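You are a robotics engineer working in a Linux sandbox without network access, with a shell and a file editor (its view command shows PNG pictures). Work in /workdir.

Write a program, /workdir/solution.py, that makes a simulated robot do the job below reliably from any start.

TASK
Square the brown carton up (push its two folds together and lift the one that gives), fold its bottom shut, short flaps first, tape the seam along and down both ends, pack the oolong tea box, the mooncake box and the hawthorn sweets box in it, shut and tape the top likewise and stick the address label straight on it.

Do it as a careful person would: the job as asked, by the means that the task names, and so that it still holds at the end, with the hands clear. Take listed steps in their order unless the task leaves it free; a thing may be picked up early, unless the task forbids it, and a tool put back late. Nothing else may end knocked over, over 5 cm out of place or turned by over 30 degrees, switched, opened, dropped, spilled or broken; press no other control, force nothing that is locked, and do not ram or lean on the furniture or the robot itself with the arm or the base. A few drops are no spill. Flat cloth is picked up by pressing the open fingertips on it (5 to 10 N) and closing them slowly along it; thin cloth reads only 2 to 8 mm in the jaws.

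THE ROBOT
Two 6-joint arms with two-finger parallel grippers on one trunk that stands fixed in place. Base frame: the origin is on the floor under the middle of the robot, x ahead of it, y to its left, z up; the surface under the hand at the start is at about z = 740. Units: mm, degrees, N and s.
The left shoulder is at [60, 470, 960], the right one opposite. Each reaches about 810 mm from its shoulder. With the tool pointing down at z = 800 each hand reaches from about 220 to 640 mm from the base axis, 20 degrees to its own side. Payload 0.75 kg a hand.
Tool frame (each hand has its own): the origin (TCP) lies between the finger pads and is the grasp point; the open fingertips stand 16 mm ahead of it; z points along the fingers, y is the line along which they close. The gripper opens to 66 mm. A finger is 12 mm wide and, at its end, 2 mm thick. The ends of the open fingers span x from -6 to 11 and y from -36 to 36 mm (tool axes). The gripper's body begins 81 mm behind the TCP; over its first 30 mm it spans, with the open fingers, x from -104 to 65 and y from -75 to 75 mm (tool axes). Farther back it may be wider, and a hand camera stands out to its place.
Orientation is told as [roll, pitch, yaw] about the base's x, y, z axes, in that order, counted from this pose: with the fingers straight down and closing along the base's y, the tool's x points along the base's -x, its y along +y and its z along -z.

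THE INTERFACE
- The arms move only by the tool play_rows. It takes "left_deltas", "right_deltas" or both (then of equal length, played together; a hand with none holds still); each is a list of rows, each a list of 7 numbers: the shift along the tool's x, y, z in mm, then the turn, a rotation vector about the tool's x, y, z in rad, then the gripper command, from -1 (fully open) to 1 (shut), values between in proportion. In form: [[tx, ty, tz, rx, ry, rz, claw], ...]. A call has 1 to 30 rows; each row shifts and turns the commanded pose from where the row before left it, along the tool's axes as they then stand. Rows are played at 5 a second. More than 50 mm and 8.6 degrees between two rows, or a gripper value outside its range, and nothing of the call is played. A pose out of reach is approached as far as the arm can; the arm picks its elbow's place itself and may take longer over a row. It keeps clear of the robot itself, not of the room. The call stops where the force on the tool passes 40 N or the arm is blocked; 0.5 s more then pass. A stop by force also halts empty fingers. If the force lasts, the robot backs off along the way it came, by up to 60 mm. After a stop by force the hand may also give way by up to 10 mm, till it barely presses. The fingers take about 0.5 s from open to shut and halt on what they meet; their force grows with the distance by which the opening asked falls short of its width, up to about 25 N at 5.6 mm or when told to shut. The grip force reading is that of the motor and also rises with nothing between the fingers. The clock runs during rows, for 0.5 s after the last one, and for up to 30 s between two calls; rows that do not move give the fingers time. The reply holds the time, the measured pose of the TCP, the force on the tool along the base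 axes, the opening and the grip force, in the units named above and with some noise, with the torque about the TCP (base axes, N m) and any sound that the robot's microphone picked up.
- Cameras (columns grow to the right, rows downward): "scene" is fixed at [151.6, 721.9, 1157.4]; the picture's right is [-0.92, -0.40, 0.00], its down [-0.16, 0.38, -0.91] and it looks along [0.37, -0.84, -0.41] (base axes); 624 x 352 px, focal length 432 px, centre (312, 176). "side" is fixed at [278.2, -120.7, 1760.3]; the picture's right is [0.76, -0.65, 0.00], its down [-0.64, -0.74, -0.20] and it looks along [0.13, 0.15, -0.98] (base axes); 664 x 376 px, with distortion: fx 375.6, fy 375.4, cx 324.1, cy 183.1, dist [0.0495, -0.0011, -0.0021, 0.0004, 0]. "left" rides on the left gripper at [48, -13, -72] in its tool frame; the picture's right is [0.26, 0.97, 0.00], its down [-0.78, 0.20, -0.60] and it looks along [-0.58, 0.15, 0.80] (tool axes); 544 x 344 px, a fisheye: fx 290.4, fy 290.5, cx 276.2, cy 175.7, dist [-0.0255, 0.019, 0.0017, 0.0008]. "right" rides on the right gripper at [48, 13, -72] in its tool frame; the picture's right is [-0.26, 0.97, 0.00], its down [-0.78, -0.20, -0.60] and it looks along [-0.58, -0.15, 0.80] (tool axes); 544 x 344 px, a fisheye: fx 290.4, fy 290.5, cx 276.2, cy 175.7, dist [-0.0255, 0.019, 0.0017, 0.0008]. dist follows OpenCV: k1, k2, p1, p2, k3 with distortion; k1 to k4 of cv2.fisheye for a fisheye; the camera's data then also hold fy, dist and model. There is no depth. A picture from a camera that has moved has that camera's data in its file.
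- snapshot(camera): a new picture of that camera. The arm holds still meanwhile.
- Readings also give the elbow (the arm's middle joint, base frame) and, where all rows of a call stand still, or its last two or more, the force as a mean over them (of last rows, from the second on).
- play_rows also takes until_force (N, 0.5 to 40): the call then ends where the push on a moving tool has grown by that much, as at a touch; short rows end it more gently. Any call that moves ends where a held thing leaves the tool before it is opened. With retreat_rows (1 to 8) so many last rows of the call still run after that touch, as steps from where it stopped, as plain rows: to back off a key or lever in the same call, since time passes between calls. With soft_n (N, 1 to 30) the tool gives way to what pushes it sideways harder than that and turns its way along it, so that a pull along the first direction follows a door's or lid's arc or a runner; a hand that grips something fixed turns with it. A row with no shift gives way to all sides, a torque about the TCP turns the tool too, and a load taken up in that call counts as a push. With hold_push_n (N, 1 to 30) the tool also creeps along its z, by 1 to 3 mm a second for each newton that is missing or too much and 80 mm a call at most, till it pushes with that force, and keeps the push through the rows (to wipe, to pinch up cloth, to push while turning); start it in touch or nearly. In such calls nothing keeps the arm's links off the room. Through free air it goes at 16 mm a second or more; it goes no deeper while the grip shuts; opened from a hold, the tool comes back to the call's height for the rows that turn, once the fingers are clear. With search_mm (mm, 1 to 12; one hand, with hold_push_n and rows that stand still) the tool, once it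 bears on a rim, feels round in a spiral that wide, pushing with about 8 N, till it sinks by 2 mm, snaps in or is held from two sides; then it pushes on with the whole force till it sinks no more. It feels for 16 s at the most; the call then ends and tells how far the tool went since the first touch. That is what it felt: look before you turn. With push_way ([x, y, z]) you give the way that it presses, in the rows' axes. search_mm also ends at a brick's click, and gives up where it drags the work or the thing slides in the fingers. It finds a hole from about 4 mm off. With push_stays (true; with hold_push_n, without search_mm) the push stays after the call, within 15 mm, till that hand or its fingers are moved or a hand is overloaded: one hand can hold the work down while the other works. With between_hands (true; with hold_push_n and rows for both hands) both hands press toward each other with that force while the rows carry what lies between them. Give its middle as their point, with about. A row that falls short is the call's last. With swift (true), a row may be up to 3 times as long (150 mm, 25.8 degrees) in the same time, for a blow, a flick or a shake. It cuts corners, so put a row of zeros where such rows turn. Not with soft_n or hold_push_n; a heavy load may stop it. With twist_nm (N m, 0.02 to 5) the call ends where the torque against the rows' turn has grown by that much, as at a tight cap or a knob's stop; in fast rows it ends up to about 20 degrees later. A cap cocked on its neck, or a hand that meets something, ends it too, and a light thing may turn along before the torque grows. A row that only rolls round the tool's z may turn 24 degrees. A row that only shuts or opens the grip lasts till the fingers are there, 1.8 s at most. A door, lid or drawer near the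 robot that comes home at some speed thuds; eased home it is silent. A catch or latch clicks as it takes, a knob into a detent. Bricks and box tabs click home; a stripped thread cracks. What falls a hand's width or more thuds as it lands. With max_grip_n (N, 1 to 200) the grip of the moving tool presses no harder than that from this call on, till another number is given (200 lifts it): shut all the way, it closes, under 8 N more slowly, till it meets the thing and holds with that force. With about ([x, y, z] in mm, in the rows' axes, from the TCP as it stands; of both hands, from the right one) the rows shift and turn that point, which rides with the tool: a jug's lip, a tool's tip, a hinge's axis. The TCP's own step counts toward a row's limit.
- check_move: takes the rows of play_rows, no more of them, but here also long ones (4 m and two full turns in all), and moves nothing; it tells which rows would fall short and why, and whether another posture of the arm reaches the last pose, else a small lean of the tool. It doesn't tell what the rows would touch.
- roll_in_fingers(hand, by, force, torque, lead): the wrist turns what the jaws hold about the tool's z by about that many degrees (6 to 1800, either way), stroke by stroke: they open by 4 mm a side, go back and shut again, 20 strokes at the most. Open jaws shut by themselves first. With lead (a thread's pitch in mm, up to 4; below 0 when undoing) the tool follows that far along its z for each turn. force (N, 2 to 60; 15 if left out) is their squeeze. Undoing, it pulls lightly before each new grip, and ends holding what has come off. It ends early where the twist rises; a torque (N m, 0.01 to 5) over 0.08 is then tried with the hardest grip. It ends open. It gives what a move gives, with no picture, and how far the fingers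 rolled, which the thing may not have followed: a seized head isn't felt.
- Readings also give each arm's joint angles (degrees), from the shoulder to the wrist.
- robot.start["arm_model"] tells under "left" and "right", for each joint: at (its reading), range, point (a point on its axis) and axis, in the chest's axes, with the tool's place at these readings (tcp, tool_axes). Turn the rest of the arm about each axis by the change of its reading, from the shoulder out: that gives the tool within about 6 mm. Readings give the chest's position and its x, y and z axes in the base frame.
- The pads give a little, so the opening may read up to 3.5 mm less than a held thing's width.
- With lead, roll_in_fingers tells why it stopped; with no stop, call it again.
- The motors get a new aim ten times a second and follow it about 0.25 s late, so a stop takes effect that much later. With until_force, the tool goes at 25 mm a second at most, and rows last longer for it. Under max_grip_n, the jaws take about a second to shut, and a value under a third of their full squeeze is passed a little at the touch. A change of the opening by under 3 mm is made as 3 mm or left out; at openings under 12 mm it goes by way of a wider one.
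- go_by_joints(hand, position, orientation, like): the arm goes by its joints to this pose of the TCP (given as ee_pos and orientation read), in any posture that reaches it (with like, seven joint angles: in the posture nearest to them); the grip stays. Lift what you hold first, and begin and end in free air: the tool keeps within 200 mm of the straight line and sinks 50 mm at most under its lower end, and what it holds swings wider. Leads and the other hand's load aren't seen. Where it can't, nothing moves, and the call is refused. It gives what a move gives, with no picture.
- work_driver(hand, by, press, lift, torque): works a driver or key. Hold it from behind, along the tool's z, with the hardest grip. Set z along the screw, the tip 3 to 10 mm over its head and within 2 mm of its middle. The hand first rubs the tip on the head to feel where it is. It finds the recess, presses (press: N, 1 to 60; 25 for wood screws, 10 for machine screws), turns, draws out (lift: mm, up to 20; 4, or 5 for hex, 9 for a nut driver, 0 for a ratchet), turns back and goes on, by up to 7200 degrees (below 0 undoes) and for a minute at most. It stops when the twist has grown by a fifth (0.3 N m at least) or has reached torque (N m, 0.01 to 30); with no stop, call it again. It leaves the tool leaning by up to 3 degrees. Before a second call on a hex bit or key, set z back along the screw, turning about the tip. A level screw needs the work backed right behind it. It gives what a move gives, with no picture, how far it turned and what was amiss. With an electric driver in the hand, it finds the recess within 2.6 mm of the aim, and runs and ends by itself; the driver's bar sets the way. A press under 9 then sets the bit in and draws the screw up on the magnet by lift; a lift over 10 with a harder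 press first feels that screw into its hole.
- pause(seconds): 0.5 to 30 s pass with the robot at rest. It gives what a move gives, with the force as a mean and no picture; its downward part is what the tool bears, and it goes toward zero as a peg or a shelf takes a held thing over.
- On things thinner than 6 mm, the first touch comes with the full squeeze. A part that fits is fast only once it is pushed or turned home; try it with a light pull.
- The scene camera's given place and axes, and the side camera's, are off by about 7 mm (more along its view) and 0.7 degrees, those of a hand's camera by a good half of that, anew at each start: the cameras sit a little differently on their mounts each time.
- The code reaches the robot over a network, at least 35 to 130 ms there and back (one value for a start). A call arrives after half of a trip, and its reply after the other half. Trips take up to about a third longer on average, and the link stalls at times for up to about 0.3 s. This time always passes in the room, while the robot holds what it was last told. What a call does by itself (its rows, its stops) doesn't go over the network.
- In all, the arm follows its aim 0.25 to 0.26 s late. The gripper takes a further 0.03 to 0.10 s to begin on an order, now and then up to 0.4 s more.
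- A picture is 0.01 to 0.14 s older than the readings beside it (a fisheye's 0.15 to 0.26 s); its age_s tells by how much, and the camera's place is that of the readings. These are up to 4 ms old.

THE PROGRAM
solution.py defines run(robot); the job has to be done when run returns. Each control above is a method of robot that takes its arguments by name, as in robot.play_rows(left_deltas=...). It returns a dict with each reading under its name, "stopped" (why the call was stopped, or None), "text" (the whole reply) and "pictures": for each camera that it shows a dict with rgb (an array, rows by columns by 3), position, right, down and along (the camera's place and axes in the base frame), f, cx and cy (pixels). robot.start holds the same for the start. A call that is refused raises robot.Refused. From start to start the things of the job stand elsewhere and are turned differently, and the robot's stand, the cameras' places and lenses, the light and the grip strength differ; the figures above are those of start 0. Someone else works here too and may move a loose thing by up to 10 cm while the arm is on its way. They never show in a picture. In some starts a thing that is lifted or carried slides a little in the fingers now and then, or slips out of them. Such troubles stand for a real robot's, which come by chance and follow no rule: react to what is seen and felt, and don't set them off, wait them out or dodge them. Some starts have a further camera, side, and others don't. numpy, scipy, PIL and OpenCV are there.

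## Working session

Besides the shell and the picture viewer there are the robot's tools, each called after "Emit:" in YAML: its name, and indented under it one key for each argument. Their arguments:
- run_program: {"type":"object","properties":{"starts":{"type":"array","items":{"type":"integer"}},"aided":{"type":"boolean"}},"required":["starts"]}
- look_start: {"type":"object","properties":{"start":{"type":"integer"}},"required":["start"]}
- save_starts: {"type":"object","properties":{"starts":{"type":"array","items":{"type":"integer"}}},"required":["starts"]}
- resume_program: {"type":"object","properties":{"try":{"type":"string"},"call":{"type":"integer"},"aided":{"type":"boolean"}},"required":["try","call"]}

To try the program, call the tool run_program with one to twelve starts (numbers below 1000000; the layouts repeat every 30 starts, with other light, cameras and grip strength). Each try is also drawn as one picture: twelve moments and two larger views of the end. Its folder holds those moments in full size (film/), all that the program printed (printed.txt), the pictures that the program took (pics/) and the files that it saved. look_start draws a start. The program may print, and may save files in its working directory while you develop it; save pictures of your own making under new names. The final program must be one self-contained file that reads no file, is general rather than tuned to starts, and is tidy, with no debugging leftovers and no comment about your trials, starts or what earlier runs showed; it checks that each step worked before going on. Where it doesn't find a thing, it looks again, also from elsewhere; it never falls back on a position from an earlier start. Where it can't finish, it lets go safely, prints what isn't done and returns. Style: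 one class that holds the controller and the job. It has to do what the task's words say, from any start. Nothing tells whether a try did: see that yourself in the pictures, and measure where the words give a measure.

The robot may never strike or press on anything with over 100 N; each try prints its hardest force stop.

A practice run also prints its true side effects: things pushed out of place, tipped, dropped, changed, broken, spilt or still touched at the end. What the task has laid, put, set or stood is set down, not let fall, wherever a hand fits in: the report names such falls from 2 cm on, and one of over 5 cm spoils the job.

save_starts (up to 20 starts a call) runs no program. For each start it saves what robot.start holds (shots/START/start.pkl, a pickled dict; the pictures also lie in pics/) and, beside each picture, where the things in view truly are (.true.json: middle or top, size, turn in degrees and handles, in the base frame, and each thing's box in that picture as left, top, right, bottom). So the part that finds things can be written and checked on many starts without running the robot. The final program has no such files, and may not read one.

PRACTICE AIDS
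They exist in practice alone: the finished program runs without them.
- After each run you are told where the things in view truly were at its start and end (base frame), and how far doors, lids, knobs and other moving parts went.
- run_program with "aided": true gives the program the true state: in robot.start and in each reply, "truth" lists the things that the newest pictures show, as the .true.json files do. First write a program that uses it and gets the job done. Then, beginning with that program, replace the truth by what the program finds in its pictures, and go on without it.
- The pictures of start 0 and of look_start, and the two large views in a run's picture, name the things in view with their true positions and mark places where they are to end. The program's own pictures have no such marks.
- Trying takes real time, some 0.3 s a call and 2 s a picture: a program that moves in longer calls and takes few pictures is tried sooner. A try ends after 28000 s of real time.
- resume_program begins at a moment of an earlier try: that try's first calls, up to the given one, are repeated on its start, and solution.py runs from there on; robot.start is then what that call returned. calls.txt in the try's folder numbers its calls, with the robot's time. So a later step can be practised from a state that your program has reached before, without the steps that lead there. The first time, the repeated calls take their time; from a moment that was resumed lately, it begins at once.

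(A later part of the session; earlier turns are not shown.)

Emit:
run_program:
  starts: [43,47,49,50,51,52,53,54,57,58,59,35]

```text
start 43: the program ran to its end; ended at 950 s after 563 calls; force stops 0; side effects: none; picture: runs/123_start43/film.png
truly, at the start (base frame, mm): brown carton middle [415.0, 170.0, 742.0], turned -90.0 degrees; oolong tea box middle [303.0, -147.0, 760.0], turned -143.0 degrees; brown carton inside top [370.0, 170.0, 813.0], turned -90.0 degrees; mooncake box middle [432.0, -288.0, 758.0], turned 20.0 degrees; hawthorn sweets box middle [292.0, -296.0, 756.0], turned 145.0 degrees; address label middle [550.0, -230.0, 815.0], turned -90.0 degrees; brown carton left wall middle [415.0, 200.0, 748.0], turned to 2.0 degrees (shut 90.0, open 0.0); brown carton left bottom flap middle [332.0, 200.0, 748.0], turned to 0.0 degrees (shut 90.0, open 0.0); brown carton front bottom flap middle [329.0, 170.0, 742.0], turned to 0.0 degrees (shut 90.0, open 0.0); brown carton left top flap middle [497.0, 200.0, 748.0], turned to 0.0 degrees (shut 90.0, open 0.0); brown carton front top flap middle [501.0, 170.0, 742.0], turned to 0.0 degrees (shut 90.0, open 0.0); brown carton back wall middle [415.0, 30.0, 751.0], turned to 178.0 degrees (shut 90.0, open 0.0); brown carton back bottom flap middle [329.0, 30.0, 751.0], turned to 0.0 degrees (shut 90.0, open 0.0); brown carton back top flap middle [501.0, 30.0, 751.0], turned to 0.0 degrees (shut 90.0, open 0.0); red tape gun middle [444.0, 434.0, 769.0], turned 10.0 degrees; label feeder middle [576.0, -230.0, 777.0], turned -90.0 degrees
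truly, at the end (base frame, mm): brown carton middle [290.0, 97.0, 792.0], turned 45.0 degrees; address label middle [351.0, 35.0, 845.0], turned -46.0 degrees; brown carton right top flap middle [389.0, 93.0, 839.0], turned to 90.0 degrees (shut 90.0, open 0.0); brown carton front top flap middle [315.0, 72.0, 843.0], turned to 90.3 degrees (shut 90.0, open 0.0); brown carton right wall middle [414.0, 119.0, 792.0], turned to 89.3 degrees (shut 90.0, open 0.0); brown carton back top flap middle [368.0, 22.0, 843.0], turned to 90.4 degrees (shut 90.0, open 0.0); brown carton left top flap middle [294.0, 1.0, 839.0], turned to 90.0 degrees (shut 90.0, open 0.0); brown carton left wall middle [269.0, -25.0, 792.0], turned to 89.3 degrees (shut 90.0, open 0.0); brown carton back wall middle [393.0, -3.0, 792.0], turned to 90.7 degrees (shut 90.0, open 0.0); red tape gun middle [452.0, 438.0, 769.0], turned 9.0 degrees; label feeder middle [576.0, -230.0, 777.0], turned -90.0 degrees
truly, parts that move: brown carton left wall turns from 90 (shut) to 0 (open) degrees: 2 at the start, 2 to 135 on the way, 89.3 at the end; brown carton left bottom flap turns from 90 (shut) to 0 (open) degrees: 0 at the start, 0 to 142.6 on the way, 89.7 at the end; brown carton front bottom flap turns from 90 (shut) to 0 (open) degrees: 0 at the start, 0 to 90.5 on the way, 90 at the end; brown carton left top flap turns from 90 (shut) to 0 (open) degrees: 0 at the start, 0 to 141.3 on the way, 90 at the end; brown carton front top flap turns from 90 (shut) to 0 (open) degrees: 0 at the start, -108.8 to 90.4 on the way, 90.3 at the end; brown carton back wall turns from 90 (shut) to 0 (open) degrees: 178 at the start, 45 to 178 on the way, 90.7 at the end; brown carton back bottom flap turns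 from 90 (shut) to 0 (open) degrees: 0 at the start, -6.8 to 90.4 on the way, 90 at the end; brown carton back top flap turns from 90 (shut) to 0 (open) degrees: 0 at the start, -117 to 90.4 on the way, 90.4 at the end
Trying to pack the oolong tea box: the oolong tea box is not in the hand
The job is done.

start 47: the program ran to its end; ended at 928 s after 561 calls; force stops 0; side effects: none; picture: runs/123_start47/film.png
truly, at the start (base frame, mm): brown carton middle [377.0, 174.0, 742.0], turned -102.0 degrees; oolong tea box middle [529.0, -394.0, 760.0], turned 57.0 degrees; brown carton inside top [333.0, 183.0, 813.0], turned -102.0 degrees; mooncake box middle [490.0, -171.0, 758.0], turned 86.0 degrees; hawthorn sweets box middle [365.0, -168.0, 756.0], turned 128.0 degrees; address label middle [575.0, -221.0, 815.0], turned -90.0 degrees; brown carton back bottom flap middle [263.0, 54.0, 751.0], turned to 0.0 degrees (shut 90.0, open 0.0); brown carton back wall middle [348.0, 37.0, 751.0], turned to 178.0 degrees (shut 90.0, open 0.0); brown carton right bottom flap middle [261.0, 24.0, 744.0], turned to -0.0 degrees (shut 90.0, open 0.0); brown carton right wall middle [342.0, 7.0, 744.0], turned to 2.0 degrees (shut 90.0, open 0.0); brown carton front bottom flap middle [292.0, 191.0, 742.0], turned to 0.0 degrees (shut 90.0, open 0.0); brown carton left bottom flap middle [302.0, 220.0, 748.0], turned to 0.0 degrees (shut 90.0, open 0.0); brown carton back top flap middle [432.0, 19.0, 751.0], turned to 0.0 degrees (shut 90.0, open 0.0); brown carton left wall middle [383.0, 203.0, 748.0], turned to 2.0 degrees (shut 90.0, open 0.0); brown carton front top flap middle [461.0, 156.0, 742.0], turned to 0.0 degrees (shut 90.0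, open 0.0); brown carton left top flap middle [464.0, 186.0, 748.0], turned to 0.0 degrees (shut 90.0, open 0.0)
truly, at the end (base frame, mm): brown carton middle [294.0, 102.0, 792.0], turned 46.0 degrees; address label middle [358.0, 45.0, 845.0], turned -44.0 degrees; brown carton right top flap middle [393.0, 101.0, 839.0], turned to 90.0 degrees (shut 90.0, open 0.0); brown carton front top flap middle [320.0, 77.0, 843.0], turned to 90.3 degrees (shut 90.0, open 0.0); brown carton right wall middle [417.0, 127.0, 792.0], turned to 88.8 degrees (shut 90.0, open 0.0); brown carton back top flap middle [374.0, 29.0, 843.0], turned to 90.4 degrees (shut 90.0, open 0.0); brown carton left top flap middle [301.0, 6.0, 839.0], turned to 90.1 degrees (shut 90.0, open 0.0); brown carton left wall middle [277.0, -20.0, 792.0], turned to 88.8 degrees (shut 90.0, open 0.0); brown carton back wall middle [400.0, 5.0, 792.0], turned to 91.2 degrees (shut 90.0, open 0.0); label feeder middle [602.0, -220.0, 777.0], turned -91.0 degrees; red tape gun middle [426.0, 491.0, 769.0], turned 9.0 degrees
truly, parts that move: brown carton back bottom flap turns from 90 (shut) to 0 (open) degrees: 0 at the start, -10.2 to 90.5 on the way, 90.2 at the end; brown carton back wall turns from 90 (shut) to 0 (open) degrees: 178 at the start, 45 to 178 on the way, 91.2 at the end; brown carton right bottom flap turns from 90 (shut) to 0 (open) degrees: -0 at the start, -0 to 142.9 on the way, 89.7 at the end; brown carton right wall turns from 90 (shut) to 0 (open) degrees: 2 at the start, 2 to 135 on the way, 88.8 at the end; brown carton front bottom flap turns from 90 (shut) to 0 (open) degrees: 0 at the start, -0.6 to 90.6 on the way, 90 at the end; brown carton left bottom flap turns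 from 90 (shut) to 0 (open) degrees: 0 at the start, 0 to 142.2 on the way, 89.7 at the end; brown carton back top flap turns from 90 (shut) to 0 (open) degrees: 0 at the start, -118.9 to 90.4 on the way, 90.4 at the end; brown carton left wall turns from 90 (shut) to 0 (open) degrees: 2 at the start, 2 to 135 on the way, 88.8 at the end
The job is done.

start 49: the program ran to its end; ended at 980 s after 614 calls; force stops 6, the hardest at 44 N; side effects: none; picture: runs/123_start49/film.png
truly, at the start (base frame, mm): brown carton middle [363.0, 140.0, 742.0], turned -3.0 degrees; oolong tea box middle [326.0, -96.0, 760.0], turned 169.0 degrees; brown carton inside top [361.0, 95.0, 813.0], turned -3.0 degrees; mooncake box middle [450.0, -136.0, 758.0], turned -87.0 degrees; hawthorn sweets box middle [429.0, -261.0, 756.0], turned -167.0 degrees; address label middle [629.0, -196.0, 815.0], turned -111.0 degrees; brown carton left wall middle [333.0, 141.0, 748.0], turned to 2.0 degrees (shut 90.0, open 0.0); brown carton left bottom flap middle [329.0, 59.0, 748.0], turned to 0.0 degrees (shut 90.0, open 0.0); brown carton left top flap middle [337.0, 224.0, 748.0], turned to 0.0 degrees (shut 90.0, open 0.0); brown carton front bottom flap middle [359.0, 53.0, 742.0], turned to 0.0 degrees (shut 90.0, open 0.0); brown carton front top flap middle [367.0, 226.0, 742.0], turned to 0.0 degrees (shut 90.0, open 0.0); brown carton back wall middle [503.0, 133.0, 751.0], turned to 178.0 degrees (shut 90.0, open 0.0); brown carton back bottom flap middle [498.0, 46.0, 751.0], turned to 0.0 degrees (shut 90.0, open 0.0); brown carton back top flap middle [507.0, 219.0, 751.0], turned to 0.0 degrees (shut 90.0, open 0.0); brown carton right top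 flap middle [537.0, 213.0, 744.0], turned to -0.0 degrees (shut 90.0, open 0.0); red tape gun middle [465.0, 389.0, 769.0], turned 13.0 degrees
truly, at the end (base frame, mm): brown carton middle [348.0, 58.0, 792.0], turned 41.0 degrees; oolong tea box middle [419.0, 21.0, 767.0], turned 132.0 degrees; hawthorn sweets box middle [360.0, 5.0, 799.0], turned 132.0 degrees; address label middle [629.0, -196.0, 815.0], turned -111.0 degrees; brown carton front top flap middle [342.0, 65.0, 878.0], turned to -13.5 degrees (shut 90.0, open 0.0); brown carton left top flap middle [344.0, -39.0, 854.0], turned to 65.1 degrees (shut 90.0, open 0.0); brown carton back top flap middle [449.0, -51.0, 879.0], turned to -8.7 degrees (shut 90.0, open 0.0); brown carton right top flap middle [447.0, 49.0, 844.0], turned to 82.1 degrees (shut 90.0, open 0.0); brown carton left wall middle [320.0, -62.0, 793.0], turned to 88.2 degrees (shut 90.0, open 0.0); brown carton back wall middle [446.0, -47.0, 793.0], turned to 91.8 degrees (shut 90.0, open 0.0); brown carton right wall middle [473.0, 73.0, 793.0], turned to 88.2 degrees (shut 90.0, open 0.0); red tape gun middle [467.0, 390.0, 769.0], turned 13.0 degrees; brown carton front bottom flap middle [372.0, 31.0, 742.0], turned to 89.9 degrees (shut 90.0, open 0.0); brown carton right bottom flap middle [447.0, 49.0, 746.0], turned to 89.7 degrees (shut 90.0, open 0.0); brown carton back bottom flap middle [422.0, -20.0, 742.0], turned to 89.8 degrees (shut 90.0, open 0.0); label feeder middle [653.0, -205.0, 777.0], turned -111.0 degrees
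truly, parts that move: brown carton left wall turns from 90 (shut) to 0 (open) degrees: 2 at the start, 2 to 135 on the way, 88.2 at the end; brown carton left bottom flap turns from 90 (shut) to 0 (open) degrees: 0 at the start, 0 to 143.1 on the way, 89.7 at the end; brown carton left top flap turns from 90 (shut) to 0 (open) degrees: 0 at the start, -4.3 to 109.8 on the way, 65.1 at the end; brown carton front bottom flap turns from 90 (shut) to 0 (open) degrees: 0 at the start, -1.1 to 90.4 on the way, 89.9 at the end; brown carton front top flap turns from 90 (shut) to 0 (open) degrees: 0 at the start, -109.3 to 2.7 on the way, -13.5 at the end; brown carton back wall turns from 90 (shut) to 0 (open) degrees: 178 at the start, 45 to 178 on the way, 91.8 at the end; brown carton back bottom flap turns from 90 (shut) to 0 (open) degrees: 0 at the start, -8.7 to 90.4 on the way, 89.8 at the end; brown carton back top flap turns from 90 (shut) to 0 (open) degrees: 0 at the start, -116.8 to 10.9 on the way, -8.7 at the end
Trying to shut and tape the top: the arm was stopped (stopped in row 23 (left hand): the force on the tool passed its limit at 42 N (the readings are from after the stop); the commanded pose is now the measured one)
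Trying to shut and tape the top: the arm was stopped (stopped in row 14 (left hand): the force on the tool passed its limit at 41 N (the readings are from after the stop); the commanded pose is now the measured one)
Trying to shut and tape the top: the arm was stopped (stopped in row 14 (left hand): the force on the tool passed its limit at 41 N (the readings are from after the stop); the commanded pose is now the measured one)
Trying to shut and tape the top: the arm was stopped (stopped in row 14 (left hand): the force on the tool passed its limit at 42 N (the readings are from after the stop); the commanded pose is now the measured one)
Trying to shut and tape the top: the arm was stopped (stopped in row 14 (left hand): the force on the tool passed its limit at 43 N (the readings are from after the stop); the commanded pose is now the measured one)
Trying to shut and tape the top: the arm was stopped (stopped in row 14 (left hand): the force on the tool passed its limit at 44 N (the readings are from after the stop); the commanded pose is now the measured one)
Not done: shut and tape the top, stick the label on, put the tape gun back

start 50: the program ran to its end; ended at 1316 s after 709 calls; force stops 0; side effects: none; picture: runs/123_start50/film.png
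truly, at the start (base frame, mm): brown carton middle [368.0, 79.0, 742.0], turned -98.0 degrees; oolong tea box middle [358.0, -410.0, 760.0], turned 52.0 degrees; brown carton inside top [324.0, 85.0, 813.0], turned -98.0 degrees; mooncake box middle [314.0, -248.0, 758.0], turned 73.0 degrees; hawthorn sweets box middle [597.0, -126.0, 756.0], turned 150.0 degrees; address label middle [516.0, -250.0, 815.0], turned -96.0 degrees; brown carton left wall middle [373.0, 109.0, 748.0], turned to 2.0 degrees (shut 90.0, open 0.0); brown carton left bottom flap middle [291.0, 120.0, 748.0], turned to 0.0 degrees (shut 90.0, open 0.0); brown carton front bottom flap middle [283.0, 91.0, 742.0], turned to 0.0 degrees (shut 90.0, open 0.0); brown carton left top flap middle [454.0, 97.0, 748.0], turned to 0.0 degrees (shut 90.0, open 0.0); brown carton back wall middle [350.0, -60.0, 751.0], turned to 178.0 degrees (shut 90.0, open 0.0); brown carton front top flap middle [454.0, 67.0, 742.0], turned to 0.0 degrees (shut 90.0, open 0.0); brown carton back bottom flap middle [264.0, -48.0, 751.0], turned to 0.0 degrees (shut 90.0, open 0.0); brown carton right wall middle [345.0, -90.0, 744.0], turned to 2.0 degrees (shut 90.0, open 0.0); brown carton back top flap middle [435.0, -72.0, 751.0], turned to 0.0 degrees (shut 90.0, open 0.0); brown carton right bottom flap middle [264.0, -78.0, 744.0], turned to -0.0 degrees (shut 90.0, open 0.0)
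truly, at the end (base frame, mm): brown carton middle [261.0, 36.0, 861.0], turned -147.0 degrees; oolong tea box middle [358.0, -410.0, 760.0], turned 52.0 degrees; brown carton inside top [300.0, -24.0, 906.0], turned -147.0 degrees; mooncake box middle [486.0, -421.0, 758.0], turned 60.0 degrees; hawthorn sweets box middle [597.0, -126.0, 756.0], turned 150.0 degrees; address label middle [516.0, -250.0, 815.0], turned -96.0 degrees; brown carton back bottom flap middle [314.0, -58.0, 912.0], turned to 90.3 degrees (shut 90.0, open 0.0); brown carton right bottom flap middle [243.0, -63.0, 908.0], turned to 90.0 degrees (shut 90.0, open 0.0); brown carton back wall middle [334.0, -88.0, 861.0], turned to 92.8 degrees (shut 90.0, open 0.0); brown carton right wall middle [212.0, -81.0, 861.0], turned to 87.2 degrees (shut 90.0, open 0.0); brown carton left bottom flap middle [352.0, 11.0, 908.0], turned to 90.1 degrees (shut 90.0, open 0.0); brown carton front bottom flap middle [281.0, 6.0, 912.0], turned to 90.3 degrees (shut 90.0, open 0.0); brown carton left wall middle [383.0, 29.0, 861.0], turned to 87.2 degrees (shut 90.0, open 0.0); brown carton back top flap middle [333.0, -87.0, 775.0], turned to 1.4 degrees (shut 90.0, open 0.0); brown carton right top flap middle [212.0, -81.0, 779.0], turned to 0.0 degrees (shut 90.0, open 0.0); brown carton front top flap middle [261.0, 36.0, 775.0], turned to -0.2 degrees (shut 90.0, open 0.0)
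truly, parts that move: brown carton left wall turns from 90 (shut) to 0 (open) degrees: 2 at the start, 2 to 135 on the way, 87.2 at the end; brown carton left bottom flap turns from 90 (shut) to 0 (open) degrees: 0 at the start, 0 to 142.7 on the way, 90.1 at the end; brown carton front bottom flap turns from 90 (shut) to 0 (open) degrees: 0 at the start, -0.2 to 90.5 on the way, 90.3 at the end; brown carton left top flap turns from 90 (shut) to 0 (open) degrees: 0 at the start, 0 to 0 on the way, -0 at the end; brown carton back wall turns from 90 (shut) to 0 (open) degrees: 178 at the start, 45 to 178 on the way, 92.8 at the end; brown carton front top flap turns from 90 (shut) to 0 (open) degrees: 0 at the start, -1 to 2.4 on the way, -0.2 at the end; brown carton back bottom flap turns from 90 (shut) to 0 (open) degrees: 0 at the start, -12.1 to 90.5 on the way, 90.3 at the end; brown carton right wall turns from 90 (shut) to 0 (open) degrees: 2 at the start, 2 to 135 on the way, 87.2 at the end
Trying to shut and tape the bottom: the left hand does not reach [416. 412. 975.]
Trying to shut and tape the bottom: the tape gun cannot be taken
Trying to shut and tape the bottom: the tape gun cannot be taken
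Trying to shut and tape the bottom: the tape gun cannot be taken
Trying to shut and tape the bottom: the tape gun cannot be taken
Not done: shut and tape the bottom, put the tape gun back, turn the carton over, spread the top flaps, pack the oolong tea box, pack the mooncake box, pack the hawthorn sweets box, shut and tape the top, stick the label on, put the tape gun back

start 51: the program ran to its end; ended at 1017 s after 621 calls; force stops 0; side effects: none; picture: runs/123_start51/film.png
truly, at the start (base frame, mm): brown carton middle [398.0, 71.0, 742.0], turned 3.0 degrees; oolong tea box middle [369.0, -201.0, 760.0], turned 7.0 degrees; brown carton inside top [401.0, 26.0, 813.0], turned 3.0 degrees; mooncake box middle [586.0, -146.0, 758.0], turned 174.0 degrees; hawthorn sweets box middle [354.0, -314.0, 756.0], turned -118.0 degrees; address label middle [495.0, -365.0, 815.0], turned -100.0 degrees; label feeder middle [521.0, -369.0, 777.0], turned -100.0 degrees; brown carton left wall middle [368.0, 69.0, 748.0], turned to 2.0 degrees (shut 90.0, open 0.0); brown carton left bottom flap middle [373.0, -13.0, 748.0], turned to 0.0 degrees (shut 90.0, open 0.0); brown carton left top flap middle [363.0, 151.0, 748.0], turned to 0.0 degrees (shut 90.0, open 0.0); brown carton front bottom flap middle [403.0, -15.0, 742.0], turned to 0.0 degrees (shut 90.0, open 0.0); brown carton front top flap middle [393.0, 157.0, 742.0], turned to 0.0 degrees (shut 90.0, open 0.0); brown carton back wall middle [538.0, 79.0, 751.0], turned to 178.0 degrees (shut 90.0, open 0.0); brown carton back bottom flap middle [543.0, -7.0, 751.0], turned to 0.0 degrees (shut 90.0, open 0.0); brown carton back top flap middle [533.0, 165.0, 751.0], turned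 to 0.0 degrees (shut 90.0, open 0.0)
truly, at the end (base frame, mm): brown carton middle [284.0, 101.0, 792.0], turned 46.0 degrees; address label middle [344.0, 44.0, 845.0], turned -45.0 degrees; brown carton right top flap middle [383.0, 99.0, 839.0], turned to 90.1 degrees (shut 90.0, open 0.0); brown carton front top flap middle [310.0, 76.0, 843.0], turned to 90.3 degrees (shut 90.0, open 0.0); brown carton right wall middle [407.0, 125.0, 792.0], turned to 89.0 degrees (shut 90.0, open 0.0); brown carton back top flap middle [363.0, 27.0, 843.0], turned to 90.4 degrees (shut 90.0, open 0.0); brown carton left top flap middle [290.0, 5.0, 839.0], turned to 90.2 degrees (shut 90.0, open 0.0); red tape gun middle [439.0, 335.0, 769.0], turned 6.0 degrees; brown carton left wall middle [265.0, -21.0, 792.0], turned to 89.0 degrees (shut 90.0, open 0.0); brown carton back wall middle [389.0, 3.0, 792.0], turned to 91.0 degrees (shut 90.0, open 0.0); label feeder middle [521.0, -369.0, 777.0], turned -100.0 degrees
truly, parts that move: brown carton left wall turns from 90 (shut) to 0 (open) degrees: 2 at the start, 2 to 135 on the way, 89 at the end; brown carton left bottom flap turns from 90 (shut) to 0 (open) degrees: 0 at the start, 0 to 142.7 on the way, 89.7 at the end; brown carton left top flap turns from 90 (shut) to 0 (open) degrees: 0 at the start, 0 to 141.5 on the way, 90.2 at the end; brown carton front bottom flap turns from 90 (shut) to 0 (open) degrees: 0 at the start, -0.9 to 90.5 on the way, 90 at the end; brown carton front top flap turns from 90 (shut) to 0 (open) degrees: 0 at the start, -108.7 to 90.4 on the way, 90.3 at the end; brown carton back wall turns from 90 (shut) to 0 (open) degrees: 178 at the start, 45 to 178 on the way, 91 at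 the end; brown carton back bottom flap turns from 90 (shut) to 0 (open) degrees: 0 at the start, -8.6 to 90.5 on the way, 90 at the end; brown carton back top flap turns from 90 (shut) to 0 (open) degrees: 0 at the start, -122.5 to 90.4 on the way, 90.4 at the end
Trying to pack the oolong tea box: the oolong tea box is not in the hand
The job is done.

start 52: the program ran to its end; ended at 1629 s after 965 calls; force stops 0; side effects: none; picture: runs/123_start52/film.png
truly, at the start (base frame, mm): brown carton middle [451.0, 112.0, 742.0], turned -78.0 degrees; oolong tea box middle [377.0, -228.0, 760.0], turned -12.0 degrees; brown carton inside top [407.0, 103.0, 813.0], turned -78.0 degrees; mooncake box middle [466.0, -383.0, 758.0], turned -125.0 degrees; hawthorn sweets box middle [314.0, -371.0, 756.0], turned -27.0 degrees; address label middle [616.0, -223.0, 815.0], turned -67.0 degrees; brown carton left bottom flap middle [364.0, 124.0, 748.0], turned to 0.0 degrees (shut 90.0, open 0.0); brown carton front bottom flap middle [366.0, 94.0, 742.0], turned to 0.0 degrees (shut 90.0, open 0.0); brown carton left wall middle [445.0, 141.0, 748.0], turned to 2.0 degrees (shut 90.0, open 0.0); brown carton back bottom flap middle [394.0, -43.0, 751.0], turned to 0.0 degrees (shut 90.0, open 0.0); brown carton back wall middle [479.0, -26.0, 751.0], turned to 178.0 degrees (shut 90.0, open 0.0); brown carton left top flap middle [526.0, 158.0, 748.0], turned to 0.0 degrees (shut 90.0, open 0.0); brown carton front top flap middle [536.0, 129.0, 742.0], turned to 0.0 degrees (shut 90.0, open 0.0); label feeder middle [640.0, -213.0, 777.0], turned -67.0 degrees; brown carton back top flap middle [564.0, -8.0, 751.0], turned to 0.0 degrees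 (shut 90.0, open 0.0)
truly, at the end (base frame, mm): brown carton middle [288.0, 91.0, 792.0], turned 45.0 degrees; address label middle [348.0, 33.0, 845.0], turned -45.0 degrees; brown carton right top flap middle [386.0, 87.0, 839.0], turned to 90.0 degrees (shut 90.0, open 0.0); brown carton front top flap middle [313.0, 66.0, 843.0], turned to 90.3 degrees (shut 90.0, open 0.0); brown carton right wall middle [411.0, 113.0, 792.0], turned to 89.5 degrees (shut 90.0, open 0.0); brown carton back top flap middle [365.0, 16.0, 843.0], turned to 90.3 degrees (shut 90.0, open 0.0); brown carton left top flap middle [292.0, -6.0, 839.0], turned to 90.0 degrees (shut 90.0, open 0.0); brown carton left wall middle [267.0, -32.0, 792.0], turned to 89.5 degrees (shut 90.0, open 0.0); brown carton back wall middle [390.0, -10.0, 792.0], turned to 90.5 degrees (shut 90.0, open 0.0); red tape gun middle [515.0, 415.0, 769.0], turned 22.0 degrees; label feeder middle [640.0, -213.0, 777.0], turned -67.0 degrees
truly, parts that move: brown carton left bottom flap turns from 90 (shut) to 0 (open) degrees: 0 at the start, 0 to 142.4 on the way, 89.7 at the end; brown carton front bottom flap turns from 90 (shut) to 0 (open) degrees: 0 at the start, 0 to 90.5 on the way, 90 at the end; brown carton left wall turns from 90 (shut) to 0 (open) degrees: 2 at the start, 2 to 135 on the way, 89.5 at the end; brown carton back bottom flap turns from 90 (shut) to 0 (open) degrees: 0 at the start, -8.2 to 90.5 on the way, 90 at the end; brown carton back wall turns from 90 (shut) to 0 (open) degrees: 178 at the start, 45 to 178 on the way, 90.5 at the end; brown carton left top flap turns from 90 (shut) to 0 (open) degrees: 0 at the start, 0 to 141.3 on the way, 90 at the end; brown carton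 front top flap turns from 90 (shut) to 0 (open) degrees: 0 at the start, -109.9 to 90.6 on the way, 90.3 at the end; brown carton back top flap turns from 90 (shut) to 0 (open) degrees: 0 at the start, -118.1 to 90.5 on the way, 90.3 at the end
Trying to shut and tape the bottom: the roller has left the carton
Trying to shut and tape the top: the roller has left the carton
Trying to shut and tape the top: the roller has left the carton
The job is done.

start 53: the program ran to its end; ended at 960 s after 574 calls; force stops 0; side effects: none; picture: runs/123_start53/film.png
truly, at the start (base frame, mm): brown carton middle [400.0, 146.0, 742.0], turned -59.0 degrees; oolong tea box middle [325.0, -342.0, 760.0], turned 35.0 degrees; brown carton inside top [361.0, 123.0, 813.0], turned -59.0 degrees; mooncake box middle [379.0, -170.0, 758.0], turned -103.0 degrees; hawthorn sweets box middle [575.0, -333.0, 756.0], turned -173.0 degrees; address label middle [545.0, -210.0, 815.0], turned -80.0 degrees; brown carton front bottom flap middle [326.0, 102.0, 742.0], turned to 0.0 degrees (shut 90.0, open 0.0); brown carton left bottom flap middle [314.0, 129.0, 748.0], turned to 0.0 degrees (shut 90.0, open 0.0); brown carton back bottom flap middle [397.0, -19.0, 751.0], turned to 0.0 degrees (shut 90.0, open 0.0); brown carton left wall middle [384.0, 171.0, 748.0], turned to 2.0 degrees (shut 90.0, open 0.0); brown carton back wall middle [471.0, 25.0, 751.0], turned to 178.0 degrees (shut 90.0, open 0.0); brown carton left top flap middle [455.0, 213.0, 748.0], turned to 0.0 degrees (shut 90.0, open 0.0); brown carton front top flap middle [474.0, 190.0, 742.0], turned to 0.0 degrees (shut 90.0, open 0.0); brown carton back top flap middle [545.0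, 69.0, 751.0], turned to 0.0 degrees (shut 90.0, open 0.0); label feeder middle [570.0, -205.0, 777.0], turned -80.0 degrees
truly, at the end (base frame, mm): brown carton middle [287.0, 90.0, 792.0], turned 48.0 degrees; address label middle [349.0, 33.0, 845.0], turned -43.0 degrees; brown carton right top flap middle [386.0, 92.0, 839.0], turned to 90.0 degrees (shut 90.0, open 0.0); brown carton front top flap middle [314.0, 66.0, 843.0], turned to 90.3 degrees (shut 90.0, open 0.0); brown carton right wall middle [410.0, 119.0, 792.0], turned to 88.9 degrees (shut 90.0, open 0.0); brown carton back top flap middle [369.0, 20.0, 843.0], turned to 90.3 degrees (shut 90.0, open 0.0); brown carton left top flap middle [297.0, -6.0, 839.0], turned to 90.0 degrees (shut 90.0, open 0.0); brown carton left wall middle [273.0, -33.0, 792.0], turned to 88.9 degrees (shut 90.0, open 0.0); brown carton back wall middle [395.0, -4.0, 792.0], turned to 91.1 degrees (shut 90.0, open 0.0); label feeder middle [570.0, -205.0, 777.0], turned -80.0 degrees; red tape gun middle [479.0, 438.0, 769.0], turned -16.0 degrees
truly, parts that move: brown carton front bottom flap turns from 90 (shut) to 0 (open) degrees: 0 at the start, -1.5 to 90.4 on the way, 90 at the end; brown carton left bottom flap turns from 90 (shut) to 0 (open) degrees: 0 at the start, 0 to 142.5 on the way, 89.7 at the end; brown carton back bottom flap turns from 90 (shut) to 0 (open) degrees: 0 at the start, -8.6 to 90.4 on the way, 90 at the end; brown carton left wall turns from 90 (shut) to 0 (open) degrees: 2 at the start, 2 to 135 on the way, 88.9 at the end; brown carton back wall turns from 90 (shut) to 0 (open) degrees: 178 at the start, 45 to 178 on the way, 91.1 at the end; brown carton left top flap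 turns from 90 (shut) to 0 (open) degrees: 0 at the start, -3.7 to 141.4 on the way, 90 at the end; brown carton front top flap turns from 90 (shut) to 0 (open) degrees: 0 at the start, -108.3 to 90.4 on the way, 90.3 at the end; brown carton back top flap turns from 90 (shut) to 0 (open) degrees: 0 at the start, -114 to 90.4 on the way, 90.3 at the end
The job is done.

start 54: the program ran to its end; ended at 793 s after 522 calls; force stops 0; side effects: none; picture: runs/123_start54/film.png
truly, at the start (base frame, mm): brown carton middle [472.0, 215.0, 742.0], turned -84.0 degrees; oolong tea box middle [341.0, -125.0, 760.0], turned 2.0 degrees; brown carton inside top [427.0, 210.0, 813.0], turned -84.0 degrees; mooncake box middle [483.0, -252.0, 758.0], turned 107.0 degrees; hawthorn sweets box middle [348.0, -344.0, 756.0], turned -133.0 degrees; address label middle [611.0, -256.0, 815.0], turned -70.0 degrees; brown carton left bottom flap middle [386.0, 236.0, 748.0], turned to 0.0 degrees (shut 90.0, open 0.0); brown carton front bottom flap middle [386.0, 205.0, 742.0], turned to 0.0 degrees (shut 90.0, open 0.0); brown carton back bottom flap middle [400.0, 66.0, 751.0], turned to 0.0 degrees (shut 90.0, open 0.0); brown carton left wall middle [468.0, 244.0, 748.0], turned to 2.0 degrees (shut 90.0, open 0.0); brown carton back wall middle [486.0, 75.0, 751.0], turned to 178.0 degrees (shut 90.0, open 0.0); brown carton left top flap middle [550.0, 253.0, 748.0], turned to 0.0 degrees (shut 90.0, open 0.0); brown carton front top flap middle [557.0, 224.0, 742.0], turned to 0.0 degrees (shut 90.0, open 0.0); brown carton back top flap middle [572.0, 85.0, 751.0], turned to 0.0 degrees (shut 90.0, open 0.0); label feeder middle [636.0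, -247.0, 777.0], turned -70.0 degrees
truly, at the end (base frame, mm): brown carton middle [268.0, 104.0, 861.0], turned -157.0 degrees; oolong tea box middle [472.0, -466.0, 760.0], turned 0.0 degrees; brown carton inside top [296.0, 37.0, 906.0], turned -157.0 degrees; mooncake box middle [475.0, -331.0, 758.0], turned 120.0 degrees; hawthorn sweets box middle [348.0, -344.0, 756.0], turned -133.0 degrees; address label middle [611.0, -256.0, 815.0], turned -70.0 degrees; brown carton front bottom flap middle [279.0, 77.0, 934.0], turned to 53.2 degrees (shut 90.0, open 0.0); brown carton left bottom flap middle [354.0, 63.0, 909.0], turned to 88.7 degrees (shut 90.0, open 0.0); brown carton left wall middle [387.0, 75.0, 861.0], turned to 87.3 degrees (shut 90.0, open 0.0); brown carton back bottom flap middle [307.0, -5.0, 934.0], turned to 53.1 degrees (shut 90.0, open 0.0); brown carton right bottom flap middle [233.0, 9.0, 909.0], turned to 88.7 degrees (shut 90.0, open 0.0); brown carton back wall middle [318.0, -31.0, 861.0], turned to 92.7 degrees (shut 90.0, open 0.0); brown carton front top flap middle [268.0, 103.0, 775.0], turned to 0.6 degrees (shut 90.0, open 0.0); brown carton left top flap middle [386.0, 75.0, 779.0], turned to 1.2 degrees (shut 90.0, open 0.0); brown carton right wall middle [199.0, -3.0, 861.0], turned to 87.3 degrees (shut 90.0, open 0.0); brown carton back top flap middle [318.0, -31.0, 775.0], turned to -0.0 degrees (shut 90.0, open 0.0)
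truly, parts that move: brown carton left bottom flap turns from 90 (shut) to 0 (open) degrees: 0 at the start, 0 to 143 on the way, 88.7 at the end; brown carton front bottom flap turns from 90 (shut) to 0 (open) degrees: 0 at the start, -0.9 to 90.4 on the way, 53.2 at the end; brown carton back bottom flap turns from 90 (shut) to 0 (open) degrees: 0 at the start, -7.5 to 90.4 on the way, 53.1 at the end; brown carton left wall turns from 90 (shut) to 0 (open) degrees: 2 at the start, 2 to 135 on the way, 87.3 at the end; brown carton back wall turns from 90 (shut) to 0 (open) degrees: 178 at the start, 45 to 178 on the way, 92.7 at the end; brown carton left top flap turns from 90 (shut) to 0 (open) degrees: 0 at the start, 0 to 1.5 on the way, 1.2 at the end; brown carton front top flap turns from 90 (shut) to 0 (open) degrees: 0 at the start, -0.2 to 8.2 on the way, 0.6 at the end; brown carton back top flap turns from 90 (shut) to 0 (open) degrees: 0 at the start, -4.8 to 1.7 on the way, -0 at the end
Trying to shut and tape the bottom: the arm was stopped (stopped in row 12 (left hand): the held thing left the tool; the commanded pose is now the measured one)
Trying to shut and tape the bottom: it found no way there; nothing moved
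Trying to shut and tape the bottom: a long flap has stayed open
Trying to shut and tape the bottom: the tape gun cannot be taken
Trying to shut and tape the bottom: a long flap has stayed open
Trying to shut and tape the bottom: a long flap has stayed open
Not done: shut and tape the bottom, put the tape gun back, turn the carton over, spread the top flaps, pack the oolong tea box, pack the mooncake box, pack the hawthorn sweets box, shut and tape the top, stick the label on, put the tape gun back

start 57: the program ran to its end; ended at 994 s after 558 calls; force stops 0; side effects: none; picture: runs/123_start57/film.png
truly, at the start (base frame, mm): brown carton middle [465.0, 170.0, 742.0], turned -90.0 degrees; oolong tea box middle [350.0, -166.0, 760.0], turned 69.0 degrees; brown carton inside top [420.0, 170.0, 813.0], turned -90.0 degrees; mooncake box middle [450.0, -229.0, 758.0], turned 91.0 degrees; hawthorn sweets box middle [471.0, -385.0, 756.0], turned -44.0 degrees; address label middle [600.0, -230.0, 815.0], turned -90.0 degrees; brown carton right bottom flap middle [383.0, 0.0, 744.0], turned to -0.0 degrees (shut 90.0, open 0.0); brown carton right wall middle [465.0, 0.0, 744.0], turned to 2.0 degrees (shut 90.0, open 0.0); brown carton back bottom flap middle [379.0, 30.0, 751.0], turned to 0.0 degrees (shut 90.0, open 0.0); brown carton back wall middle [465.0, 30.0, 751.0], turned to 178.0 degrees (shut 90.0, open 0.0); label feeder middle [626.0, -230.0, 777.0], turned -90.0 degrees; brown carton front bottom flap middle [379.0, 170.0, 742.0], turned to 0.0 degrees (shut 90.0, open 0.0); brown carton left bottom flap middle [383.0, 200.0, 748.0], turned to 0.0 degrees (shut 90.0, open 0.0); brown carton back top flap middle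 [551.0, 30.0, 751.0], turned to 0.0 degrees (shut 90.0, open 0.0); brown carton left wall middle [465.0, 200.0, 748.0], turned to 2.0 degrees (shut 90.0, open 0.0); brown carton left top flap middle [547.0, 200.0, 748.0], turned to 0.0 degrees (shut 90.0, open 0.0)
truly, at the end (base frame, mm): brown carton middle [296.0, 99.0, 792.0], turned 46.0 degrees; address label middle [357.0, 44.0, 845.0], turned -44.0 degrees; brown carton right top flap middle [395.0, 97.0, 839.0], turned to 90.0 degrees (shut 90.0, open 0.0); brown carton front top flap middle [322.0, 74.0, 843.0], turned to 90.3 degrees (shut 90.0, open 0.0); brown carton right wall middle [420.0, 122.0, 792.0], turned to 88.9 degrees (shut 90.0, open 0.0); brown carton back top flap middle [375.0, 25.0, 843.0], turned to 90.3 degrees (shut 90.0, open 0.0); brown carton left top flap middle [302.0, 2.0, 839.0], turned to 90.0 degrees (shut 90.0, open 0.0); brown carton left wall middle [278.0, -24.0, 792.0], turned to 88.9 degrees (shut 90.0, open 0.0); brown carton back wall middle [401.0, 0.0, 792.0], turned to 91.1 degrees (shut 90.0, open 0.0); red tape gun middle [495.0, 437.0, 769.0], turned 9.0 degrees; label feeder middle [626.0, -230.0, 777.0], turned -90.0 degrees
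truly, parts that move: brown carton right bottom flap turns from 90 (shut) to 0 (open) degrees: -0 at the start, -0 to 143.4 on the way, 89.7 at the end; brown carton right wall turns from 90 (shut) to 0 (open) degrees: 2 at the start, 2 to 135 on the way, 88.9 at the end; brown carton back bottom flap turns from 90 (shut) to 0 (open) degrees: 0 at the start, -6.1 to 90.5 on the way, 90 at the end; brown carton back wall turns from 90 (shut) to 0 (open) degrees: 178 at the start, 45 to 178 on the way, 91.1 at the end; brown carton front bottom flap turns from 90 (shut) to 0 (open) degrees: 0 at the start, -1 to 90.5 on the way, 90 at the end; brown carton left bottom flap turns from 90 (shut) to 0 (open) degrees: 0 at the start, 0 to 143.2 on the way, 89.7 at the end; brown carton back top flap turns from 90 (shut) to 0 (open) degrees: 0 at the start, -115.7 to 90.4 on the way, 90.3 at the end; brown carton left wall turns from 90 (shut) to 0 (open) degrees: 2 at the start, 2 to 135 on the way, 88.9 at the end
The job is done.

start 58: the program ran to its end; ended at 980 s after 565 calls; force stops 0; side effects: none; picture: runs/123_start58/film.png
truly, at the start (base frame, mm): brown carton middle [402.0, 125.0, 742.0], turned -20.0 degrees; oolong tea box middle [303.0, -188.0, 760.0], turned -66.0 degrees; brown carton inside top [387.0, 83.0, 813.0], turned -20.0 degrees; mooncake box middle [441.0, -179.0, 758.0], turned 174.0 degrees; hawthorn sweets box middle [370.0, -373.0, 756.0], turned -138.0 degrees; address label middle [643.0, -198.0, 815.0], turned -85.0 degrees; brown carton back bottom flap middle [504.0, -3.0, 751.0], turned to 0.0 degrees (shut 90.0, open 0.0); brown carton left bottom flap middle [346.0, 58.0, 748.0], turned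 to 0.0 degrees (shut 90.0, open 0.0); brown carton front bottom flap middle [373.0, 44.0, 742.0], turned to 0.0 degrees (shut 90.0, open 0.0); brown carton left wall middle [374.0, 135.0, 748.0], turned to 2.0 degrees (shut 90.0, open 0.0); label feeder middle [669.0, -196.0, 777.0], turned -85.0 degrees; brown carton left top flap middle [402.0, 213.0, 748.0], turned to 0.0 degrees (shut 90.0, open 0.0); brown carton back wall middle [534.0, 78.0, 751.0], turned to 178.0 degrees (shut 90.0, open 0.0); brown carton front top flap middle [431.0, 207.0, 742.0], turned to 0.0 degrees (shut 90.0, open 0.0); brown carton back top flap middle [563.0, 159.0, 751.0], turned to 0.0 degrees (shut 90.0, open 0.0); brown carton right top flap middle [590.0, 145.0, 744.0], turned to -0.0 degrees (shut 90.0, open 0.0)
truly, at the end (base frame, mm): brown carton middle [282.0, 90.0, 792.0], turned 48.0 degrees; address label middle [347.0, 37.0, 845.0], turned -42.0 degrees; brown carton right top flap middle [381.0, 91.0, 839.0], turned to 90.0 degrees (shut 90.0, open 0.0); brown carton front top flap middle [309.0, 66.0, 843.0], turned to 90.3 degrees (shut 90.0, open 0.0); brown carton right wall middle [405.0, 118.0, 792.0], turned to 88.8 degrees (shut 90.0, open 0.0); brown carton back top flap middle [364.0, 20.0, 843.0], turned to 90.3 degrees (shut 90.0, open 0.0); brown carton left top flap middle [292.0, -6.0, 839.0], turned to 90.0 degrees (shut 90.0, open 0.0); brown carton left wall middle [268.0, -33.0, 792.0], turned to 88.8 degrees (shut 90.0, open 0.0); brown carton back wall middle [391.0, -4.0, 792.0], turned to 91.2 degrees (shut 90.0, open 0.0); red tape gun middle [467.0, 466.0, 769.0], turned 24.0 degrees
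truly, parts that move: brown carton back bottom flap turns from 90 (shut) to 0 (open) degrees: 0 at the start, -9.6 to 90.4 on the way, 90 at the end; brown carton left bottom flap turns from 90 (shut) to 0 (open) degrees: 0 at the start, 0 to 143.4 on the way, 89.7 at the end; brown carton front bottom flap turns from 90 (shut) to 0 (open) degrees: 0 at the start, -0.1 to 90.4 on the way, 90 at the end; brown carton left wall turns from 90 (shut) to 0 (open) degrees: 2 at the start, 2 to 135 on the way, 88.8 at the end; brown carton left top flap turns from 90 (shut) to 0 (open) degrees: 0 at the start, 0 to 141.5 on the way, 90 at the end; brown carton back wall turns from 90 (shut) to 0 (open) degrees: 178 at the start, 45 to 178 on the way, 91.2 at the end; brown carton front top flap turns from 90 (shut) to 0 (open) degrees: 0 at the start, -109.6 to 90.4 on the way, 90.3 at the end; brown carton back top flap turns from 90 (shut) to 0 (open) degrees: 0 at the start, -116.3 to 90.4 on the way, 90.3 at the end
The job is done.

start 59: the program ran to its end; ended at 984 s after 609 calls; force stops 0; side effects: none; picture: runs/123_start59/film.png
truly, at the start (base frame, mm): brown carton middle [409.0, 166.0, 742.0], turned 11.0 degrees; oolong tea box middle [307.0, -133.0, 760.0], turned 126.0 degrees; brown carton inside top [418.0, 122.0, 813.0], turned 11.0 degrees; mooncake box middle [429.0, -243.0, 758.0], turned -111.0 degrees; hawthorn sweets box middle [432.0, -365.0, 756.0], turned -34.0 degrees; address label middle [568.0, -251.0, 815.0], turned -121.0 degrees; brown carton left wall middle [379.0, 160.0, 748.0], turned to 2.0 degrees (shut 90.0, open 0.0); brown carton left bottom flap middle [395.0, 79.0, 748.0], turned to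 0.0 degrees (shut 90.0, open 0.0); brown carton front bottom flap middle [426.0, 81.0, 742.0], turned to 0.0 degrees (shut 90.0, open 0.0); brown carton left top flap middle [363.0, 241.0, 748.0], turned to 0.0 degrees (shut 90.0, open 0.0); brown carton front top flap middle [392.0, 250.0, 742.0], turned to 0.0 degrees (shut 90.0, open 0.0); brown carton back wall middle [546.0, 193.0, 751.0], turned to 178.0 degrees (shut 90.0, open 0.0); brown carton back bottom flap middle [563.0, 108.0, 751.0], turned to 0.0 degrees (shut 90.0, open 0.0); label feeder middle [590.0, -265.0, 777.0], turned -121.0 degrees; brown carton back top flap middle [530.0, 277.0, 751.0], turned to 0.0 degrees (shut 90.0, open 0.0); brown carton right top flap middle [560.0, 279.0, 744.0], turned to -0.0 degrees (shut 90.0, open 0.0)
truly, at the end (base frame, mm): brown carton middle [286.0, 100.0, 792.0], turned 46.0 degrees; address label middle [343.0, 43.0, 845.0], turned -45.0 degrees; brown carton right top flap middle [385.0, 98.0, 839.0], turned to 90.0 degrees (shut 90.0, open 0.0); brown carton front top flap middle [311.0, 75.0, 843.0], turned to 90.3 degrees (shut 90.0, open 0.0); brown carton right wall middle [409.0, 124.0, 792.0], turned to 88.7 degrees (shut 90.0, open 0.0); brown carton back top flap middle [365.0, 27.0, 843.0], turned to 90.3 degrees (shut 90.0, open 0.0); brown carton left top flap middle [292.0, 4.0, 839.0], turned to 90.0 degrees (shut 90.0, open 0.0); brown carton left wall middle [267.0, -22.0, 792.0], turned to 88.7 degrees (shut 90.0, open 0.0); brown carton back wall middle [391.0, 2.0, 792.0], turned to 91.3 degrees (shut 90.0, open 0.0); red tape gun middle [423.0, 423.0, 769.0], turned 15.0 degrees; label feeder middle [590.0, -265.0, 777.0],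 turned -121.0 degrees
truly, parts that move: brown carton left wall turns from 90 (shut) to 0 (open) degrees: 2 at the start, 2 to 135 on the way, 88.7 at the end; brown carton left bottom flap turns from 90 (shut) to 0 (open) degrees: 0 at the start, 0 to 143.5 on the way, 89.7 at the end; brown carton front bottom flap turns from 90 (shut) to 0 (open) degrees: 0 at the start, -0.5 to 90.4 on the way, 90 at the end; brown carton left top flap turns from 90 (shut) to 0 (open) degrees: 0 at the start, -1 to 141.5 on the way, 90 at the end; brown carton front top flap turns from 90 (shut) to 0 (open) degrees: 0 at the start, -109.5 to 90.4 on the way, 90.3 at the end; brown carton back wall turns from 90 (shut) to 0 (open) degrees: 178 at the start, 45 to 178 on the way, 91.3 at the end; brown carton back bottom flap turns from 90 (shut) to 0 (open) degrees: 0 at the start, -8.1 to 90.4 on the way, 90.2 at the end; brown carton back top flap turns from 90 (shut) to 0 (open) degrees: 0 at the start, -118.6 to 90.3 on the way, 90.3 at the end
The job is done.

start 35: the program ran to its end; ended at 996 s after 627 calls; force stops 0; side effects: none; picture: runs/123_start35/film.png
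truly, at the start (base frame, mm): brown carton middle [365.0, 127.0, 742.0], turned -73.0 degrees; oolong tea box middle [412.0, -178.0, 760.0], turned -109.0 degrees; brown carton inside top [322.0, 114.0, 813.0], turned -73.0 degrees; mooncake box middle [616.0, -77.0, 758.0], turned 160.0 degrees; hawthorn sweets box middle [329.0, -351.0, 756.0], turned 171.0 degrees; address label middle [525.0, -285.0, 815.0], turned -101.0 degrees; brown carton left wall middle [356.0, 156.0, 748.0], turned to 2.0 degrees (shut 90.0, open 0.0); brown carton left top flap middle [434.0, 180.0, 748.0], turned to 0.0 degrees (shut 90.0, open 0.0); brown carton front top flap middle [447.0, 153.0, 742.0], turned to 0.0 degrees (shut 90.0, open 0.0); brown carton left bottom flap middle [277.0, 131.0, 748.0], turned to 0.0 degrees (shut 90.0, open 0.0); brown carton front bottom flap middle [282.0, 102.0, 742.0], turned to 0.0 degrees (shut 90.0, open 0.0); brown carton back wall middle [406.0, -6.0, 751.0], turned to 178.0 degrees (shut 90.0, open 0.0); brown carton back top flap middle [489.0, 19.0, 751.0], turned to 0.0 degrees (shut 90.0, open 0.0); brown carton back bottom flap middle [324.0, -32.0, 751.0], turned to 0.0 degrees (shut 90.0, open 0.0); red tape gun middle [490.0, 382.0, 769.0], turned -4.0 degrees; label feeder middle [550.0, -290.0, 777.0], turned -101.0 degrees
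truly, at the end (base frame, mm): brown carton middle [289.0, 99.0, 792.0], turned 46.0 degrees; address label middle [351.0, 38.0, 845.0], turned -44.0 degrees; brown carton right top flap middle [388.0, 97.0, 839.0], turned to 90.0 degrees (shut 90.0, open 0.0); brown carton front top flap middle [315.0, 74.0, 843.0], turned to 90.3 degrees (shut 90.0, open 0.0); brown carton right wall middle [412.0, 124.0, 792.0], turned to 89.0 degrees (shut 90.0, open 0.0); brown carton back top flap middle [369.0, 26.0, 843.0], turned to 90.4 degrees (shut 90.0, open 0.0); brown carton left top flap middle [296.0, 2.0, 839.0], turned to 90.0 degrees (shut 90.0, open 0.0); brown carton left wall middle [271.0, -24.0, 792.0], turned to 89.0 degrees (shut 90.0, open 0.0); label feeder middle [550.0, -290.0, 777.0], turned -101.0 degrees; brown carton back wall middle [394.0, 1.0, 792.0], turned to 91.0 degrees (shut 90.0, open 0.0); red tape gun middle [496.0, 387.0, 769.0], turned -4.0 degrees
truly, parts that move: brown carton left wall turns from 90 (shut) to 0 (open) degrees: 2 at the start, 2 to 135 on the way, 89 at the end; brown carton left top flap turns from 90 (shut) to 0 (open) degrees: 0 at the start, -5.1 to 141.5 on the way, 90 at the end; brown carton front top flap turns from 90 (shut) to 0 (open) degrees: 0 at the start, -107.9 to 90.4 on the way, 90.3 at the end; brown carton left bottom flap turns from 90 (shut) to 0 (open) degrees: 0 at the start, 0 to 144 on the way, 89.7 at the end; brown carton front bottom flap turns from 90 (shut) to 0 (open) degrees: 0 at the start, -0.4 to 90.5 on the way, 90 at the end; brown carton back wall turns from 90 (shut) to 0 (open) degrees: 178 at the start, 45 to 178 on the way, 91 at the end; brown carton back top flap turns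 from 90 (shut) to 0 (open) degrees: 0 at the start, -116.1 to 90.4 on the way, 90.4 at the end; brown carton back bottom flap turns from 90 (shut) to 0 (open) degrees: 0 at the start, -10.5 to 90.5 on the way, 90 at the end
The job is done.
```

```bash
cd /workdir; for d in $(ls -d runs/123_*); do echo "--- $d"; cut -c1-220 $d/printed.txt | head -14; done
```

```text
--- runs/123_start35
The job is done.
--- runs/123_start43
Trying to pack the oolong tea box: the oolong tea box is not in the hand
The job is done.
--- runs/123_start47
The job is done.
--- runs/123_start49
Trying to shut and tape the top: the arm was stopped (stopped in row 23 (left hand): the force on the tool passed its limit at 42 N (the readings are from after the stop); the commanded pose is now the measured one)
Trying to shut and tape the top: the arm was stopped (stopped in row 14 (left hand): the force on the tool passed its limit at 41 N (the readings are from after the stop); the commanded pose is now the measured one)
Trying to shut and tape the top: the arm was stopped (stopped in row 14 (left hand): the force on the tool passed its limit at 41 N (the readings are from after the stop); the commanded pose is now the measured one)
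Trying to shut and tape the top: the arm was stopped (stopped in row 14 (left hand): the force on the tool passed its limit at 42 N (the readings are from after the stop); the commanded pose is now the measured one)
Trying to shut and tape the top: the arm was stopped (stopped in row 14 (left hand): the force on the tool passed its limit at 43 N (the readings are from after the stop); the commanded pose is now the measured one)
Trying to shut and tape the top: the arm was stopped (stopped in row 14 (left hand): the force on the tool passed its limit at 44 N (the readings are from after the stop); the commanded pose is now the measured one)
Not done: shut and tape the top, stick the label on, put the tape gun back
--- runs/123_start50
Trying to shut and tape the bottom: the left hand does not reach [416. 412. 975.]
Trying to shut and tape the bottom: the tape gun cannot be taken
Trying to shut and tape the bottom: the tape gun cannot be taken
Trying to shut and tape the bottom: the tape gun cannot be taken
Trying to shut and tape the bottom: the tape gun cannot be taken
Not done: shut and tape the bottom, put the tape gun back, turn the carton over, spread the top flaps, pack the oolong tea box, pack the mooncake box, pack the hawthorn sweets box, shut and tape the top, stick the label 
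--- runs/123_start51
Trying to pack the oolong tea box: the oolong tea box is not in the hand
The job is done.
--- runs/123_start52
Trying to shut and tape the bottom: the roller has left the carton
Trying to shut and tape the top: the roller has left the carton
Trying to shut and tape the top: the roller has left the carton
The job is done.
--- runs/123_start53
The job is done.
--- runs/123_start54
Trying to shut and tape the bottom: the arm was stopped (stopped in row 12 (left hand): the held thing left the tool; the commanded pose is now the measured one)
Trying to shut and tape the bottom: it found no way there; nothing moved
Trying to shut and tape the bottom: a long flap has stayed open
Trying to shut and tape the bottom: the tape gun cannot be taken
Trying to shut and tape the bottom: a long flap has stayed open
Trying to shut and tape the bottom: a long flap has stayed open
Not done: shut and tape the bottom, put the tape gun back, turn the carton over, spread the top flaps, pack the oolong tea box, pack the mooncake box, pack the hawthorn sweets box, shut and tape the top, stick the label 
--- runs/123_start57
The job is done.
--- runs/123_start58
The job is done.
--- runs/123_start59
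The job is done.
```

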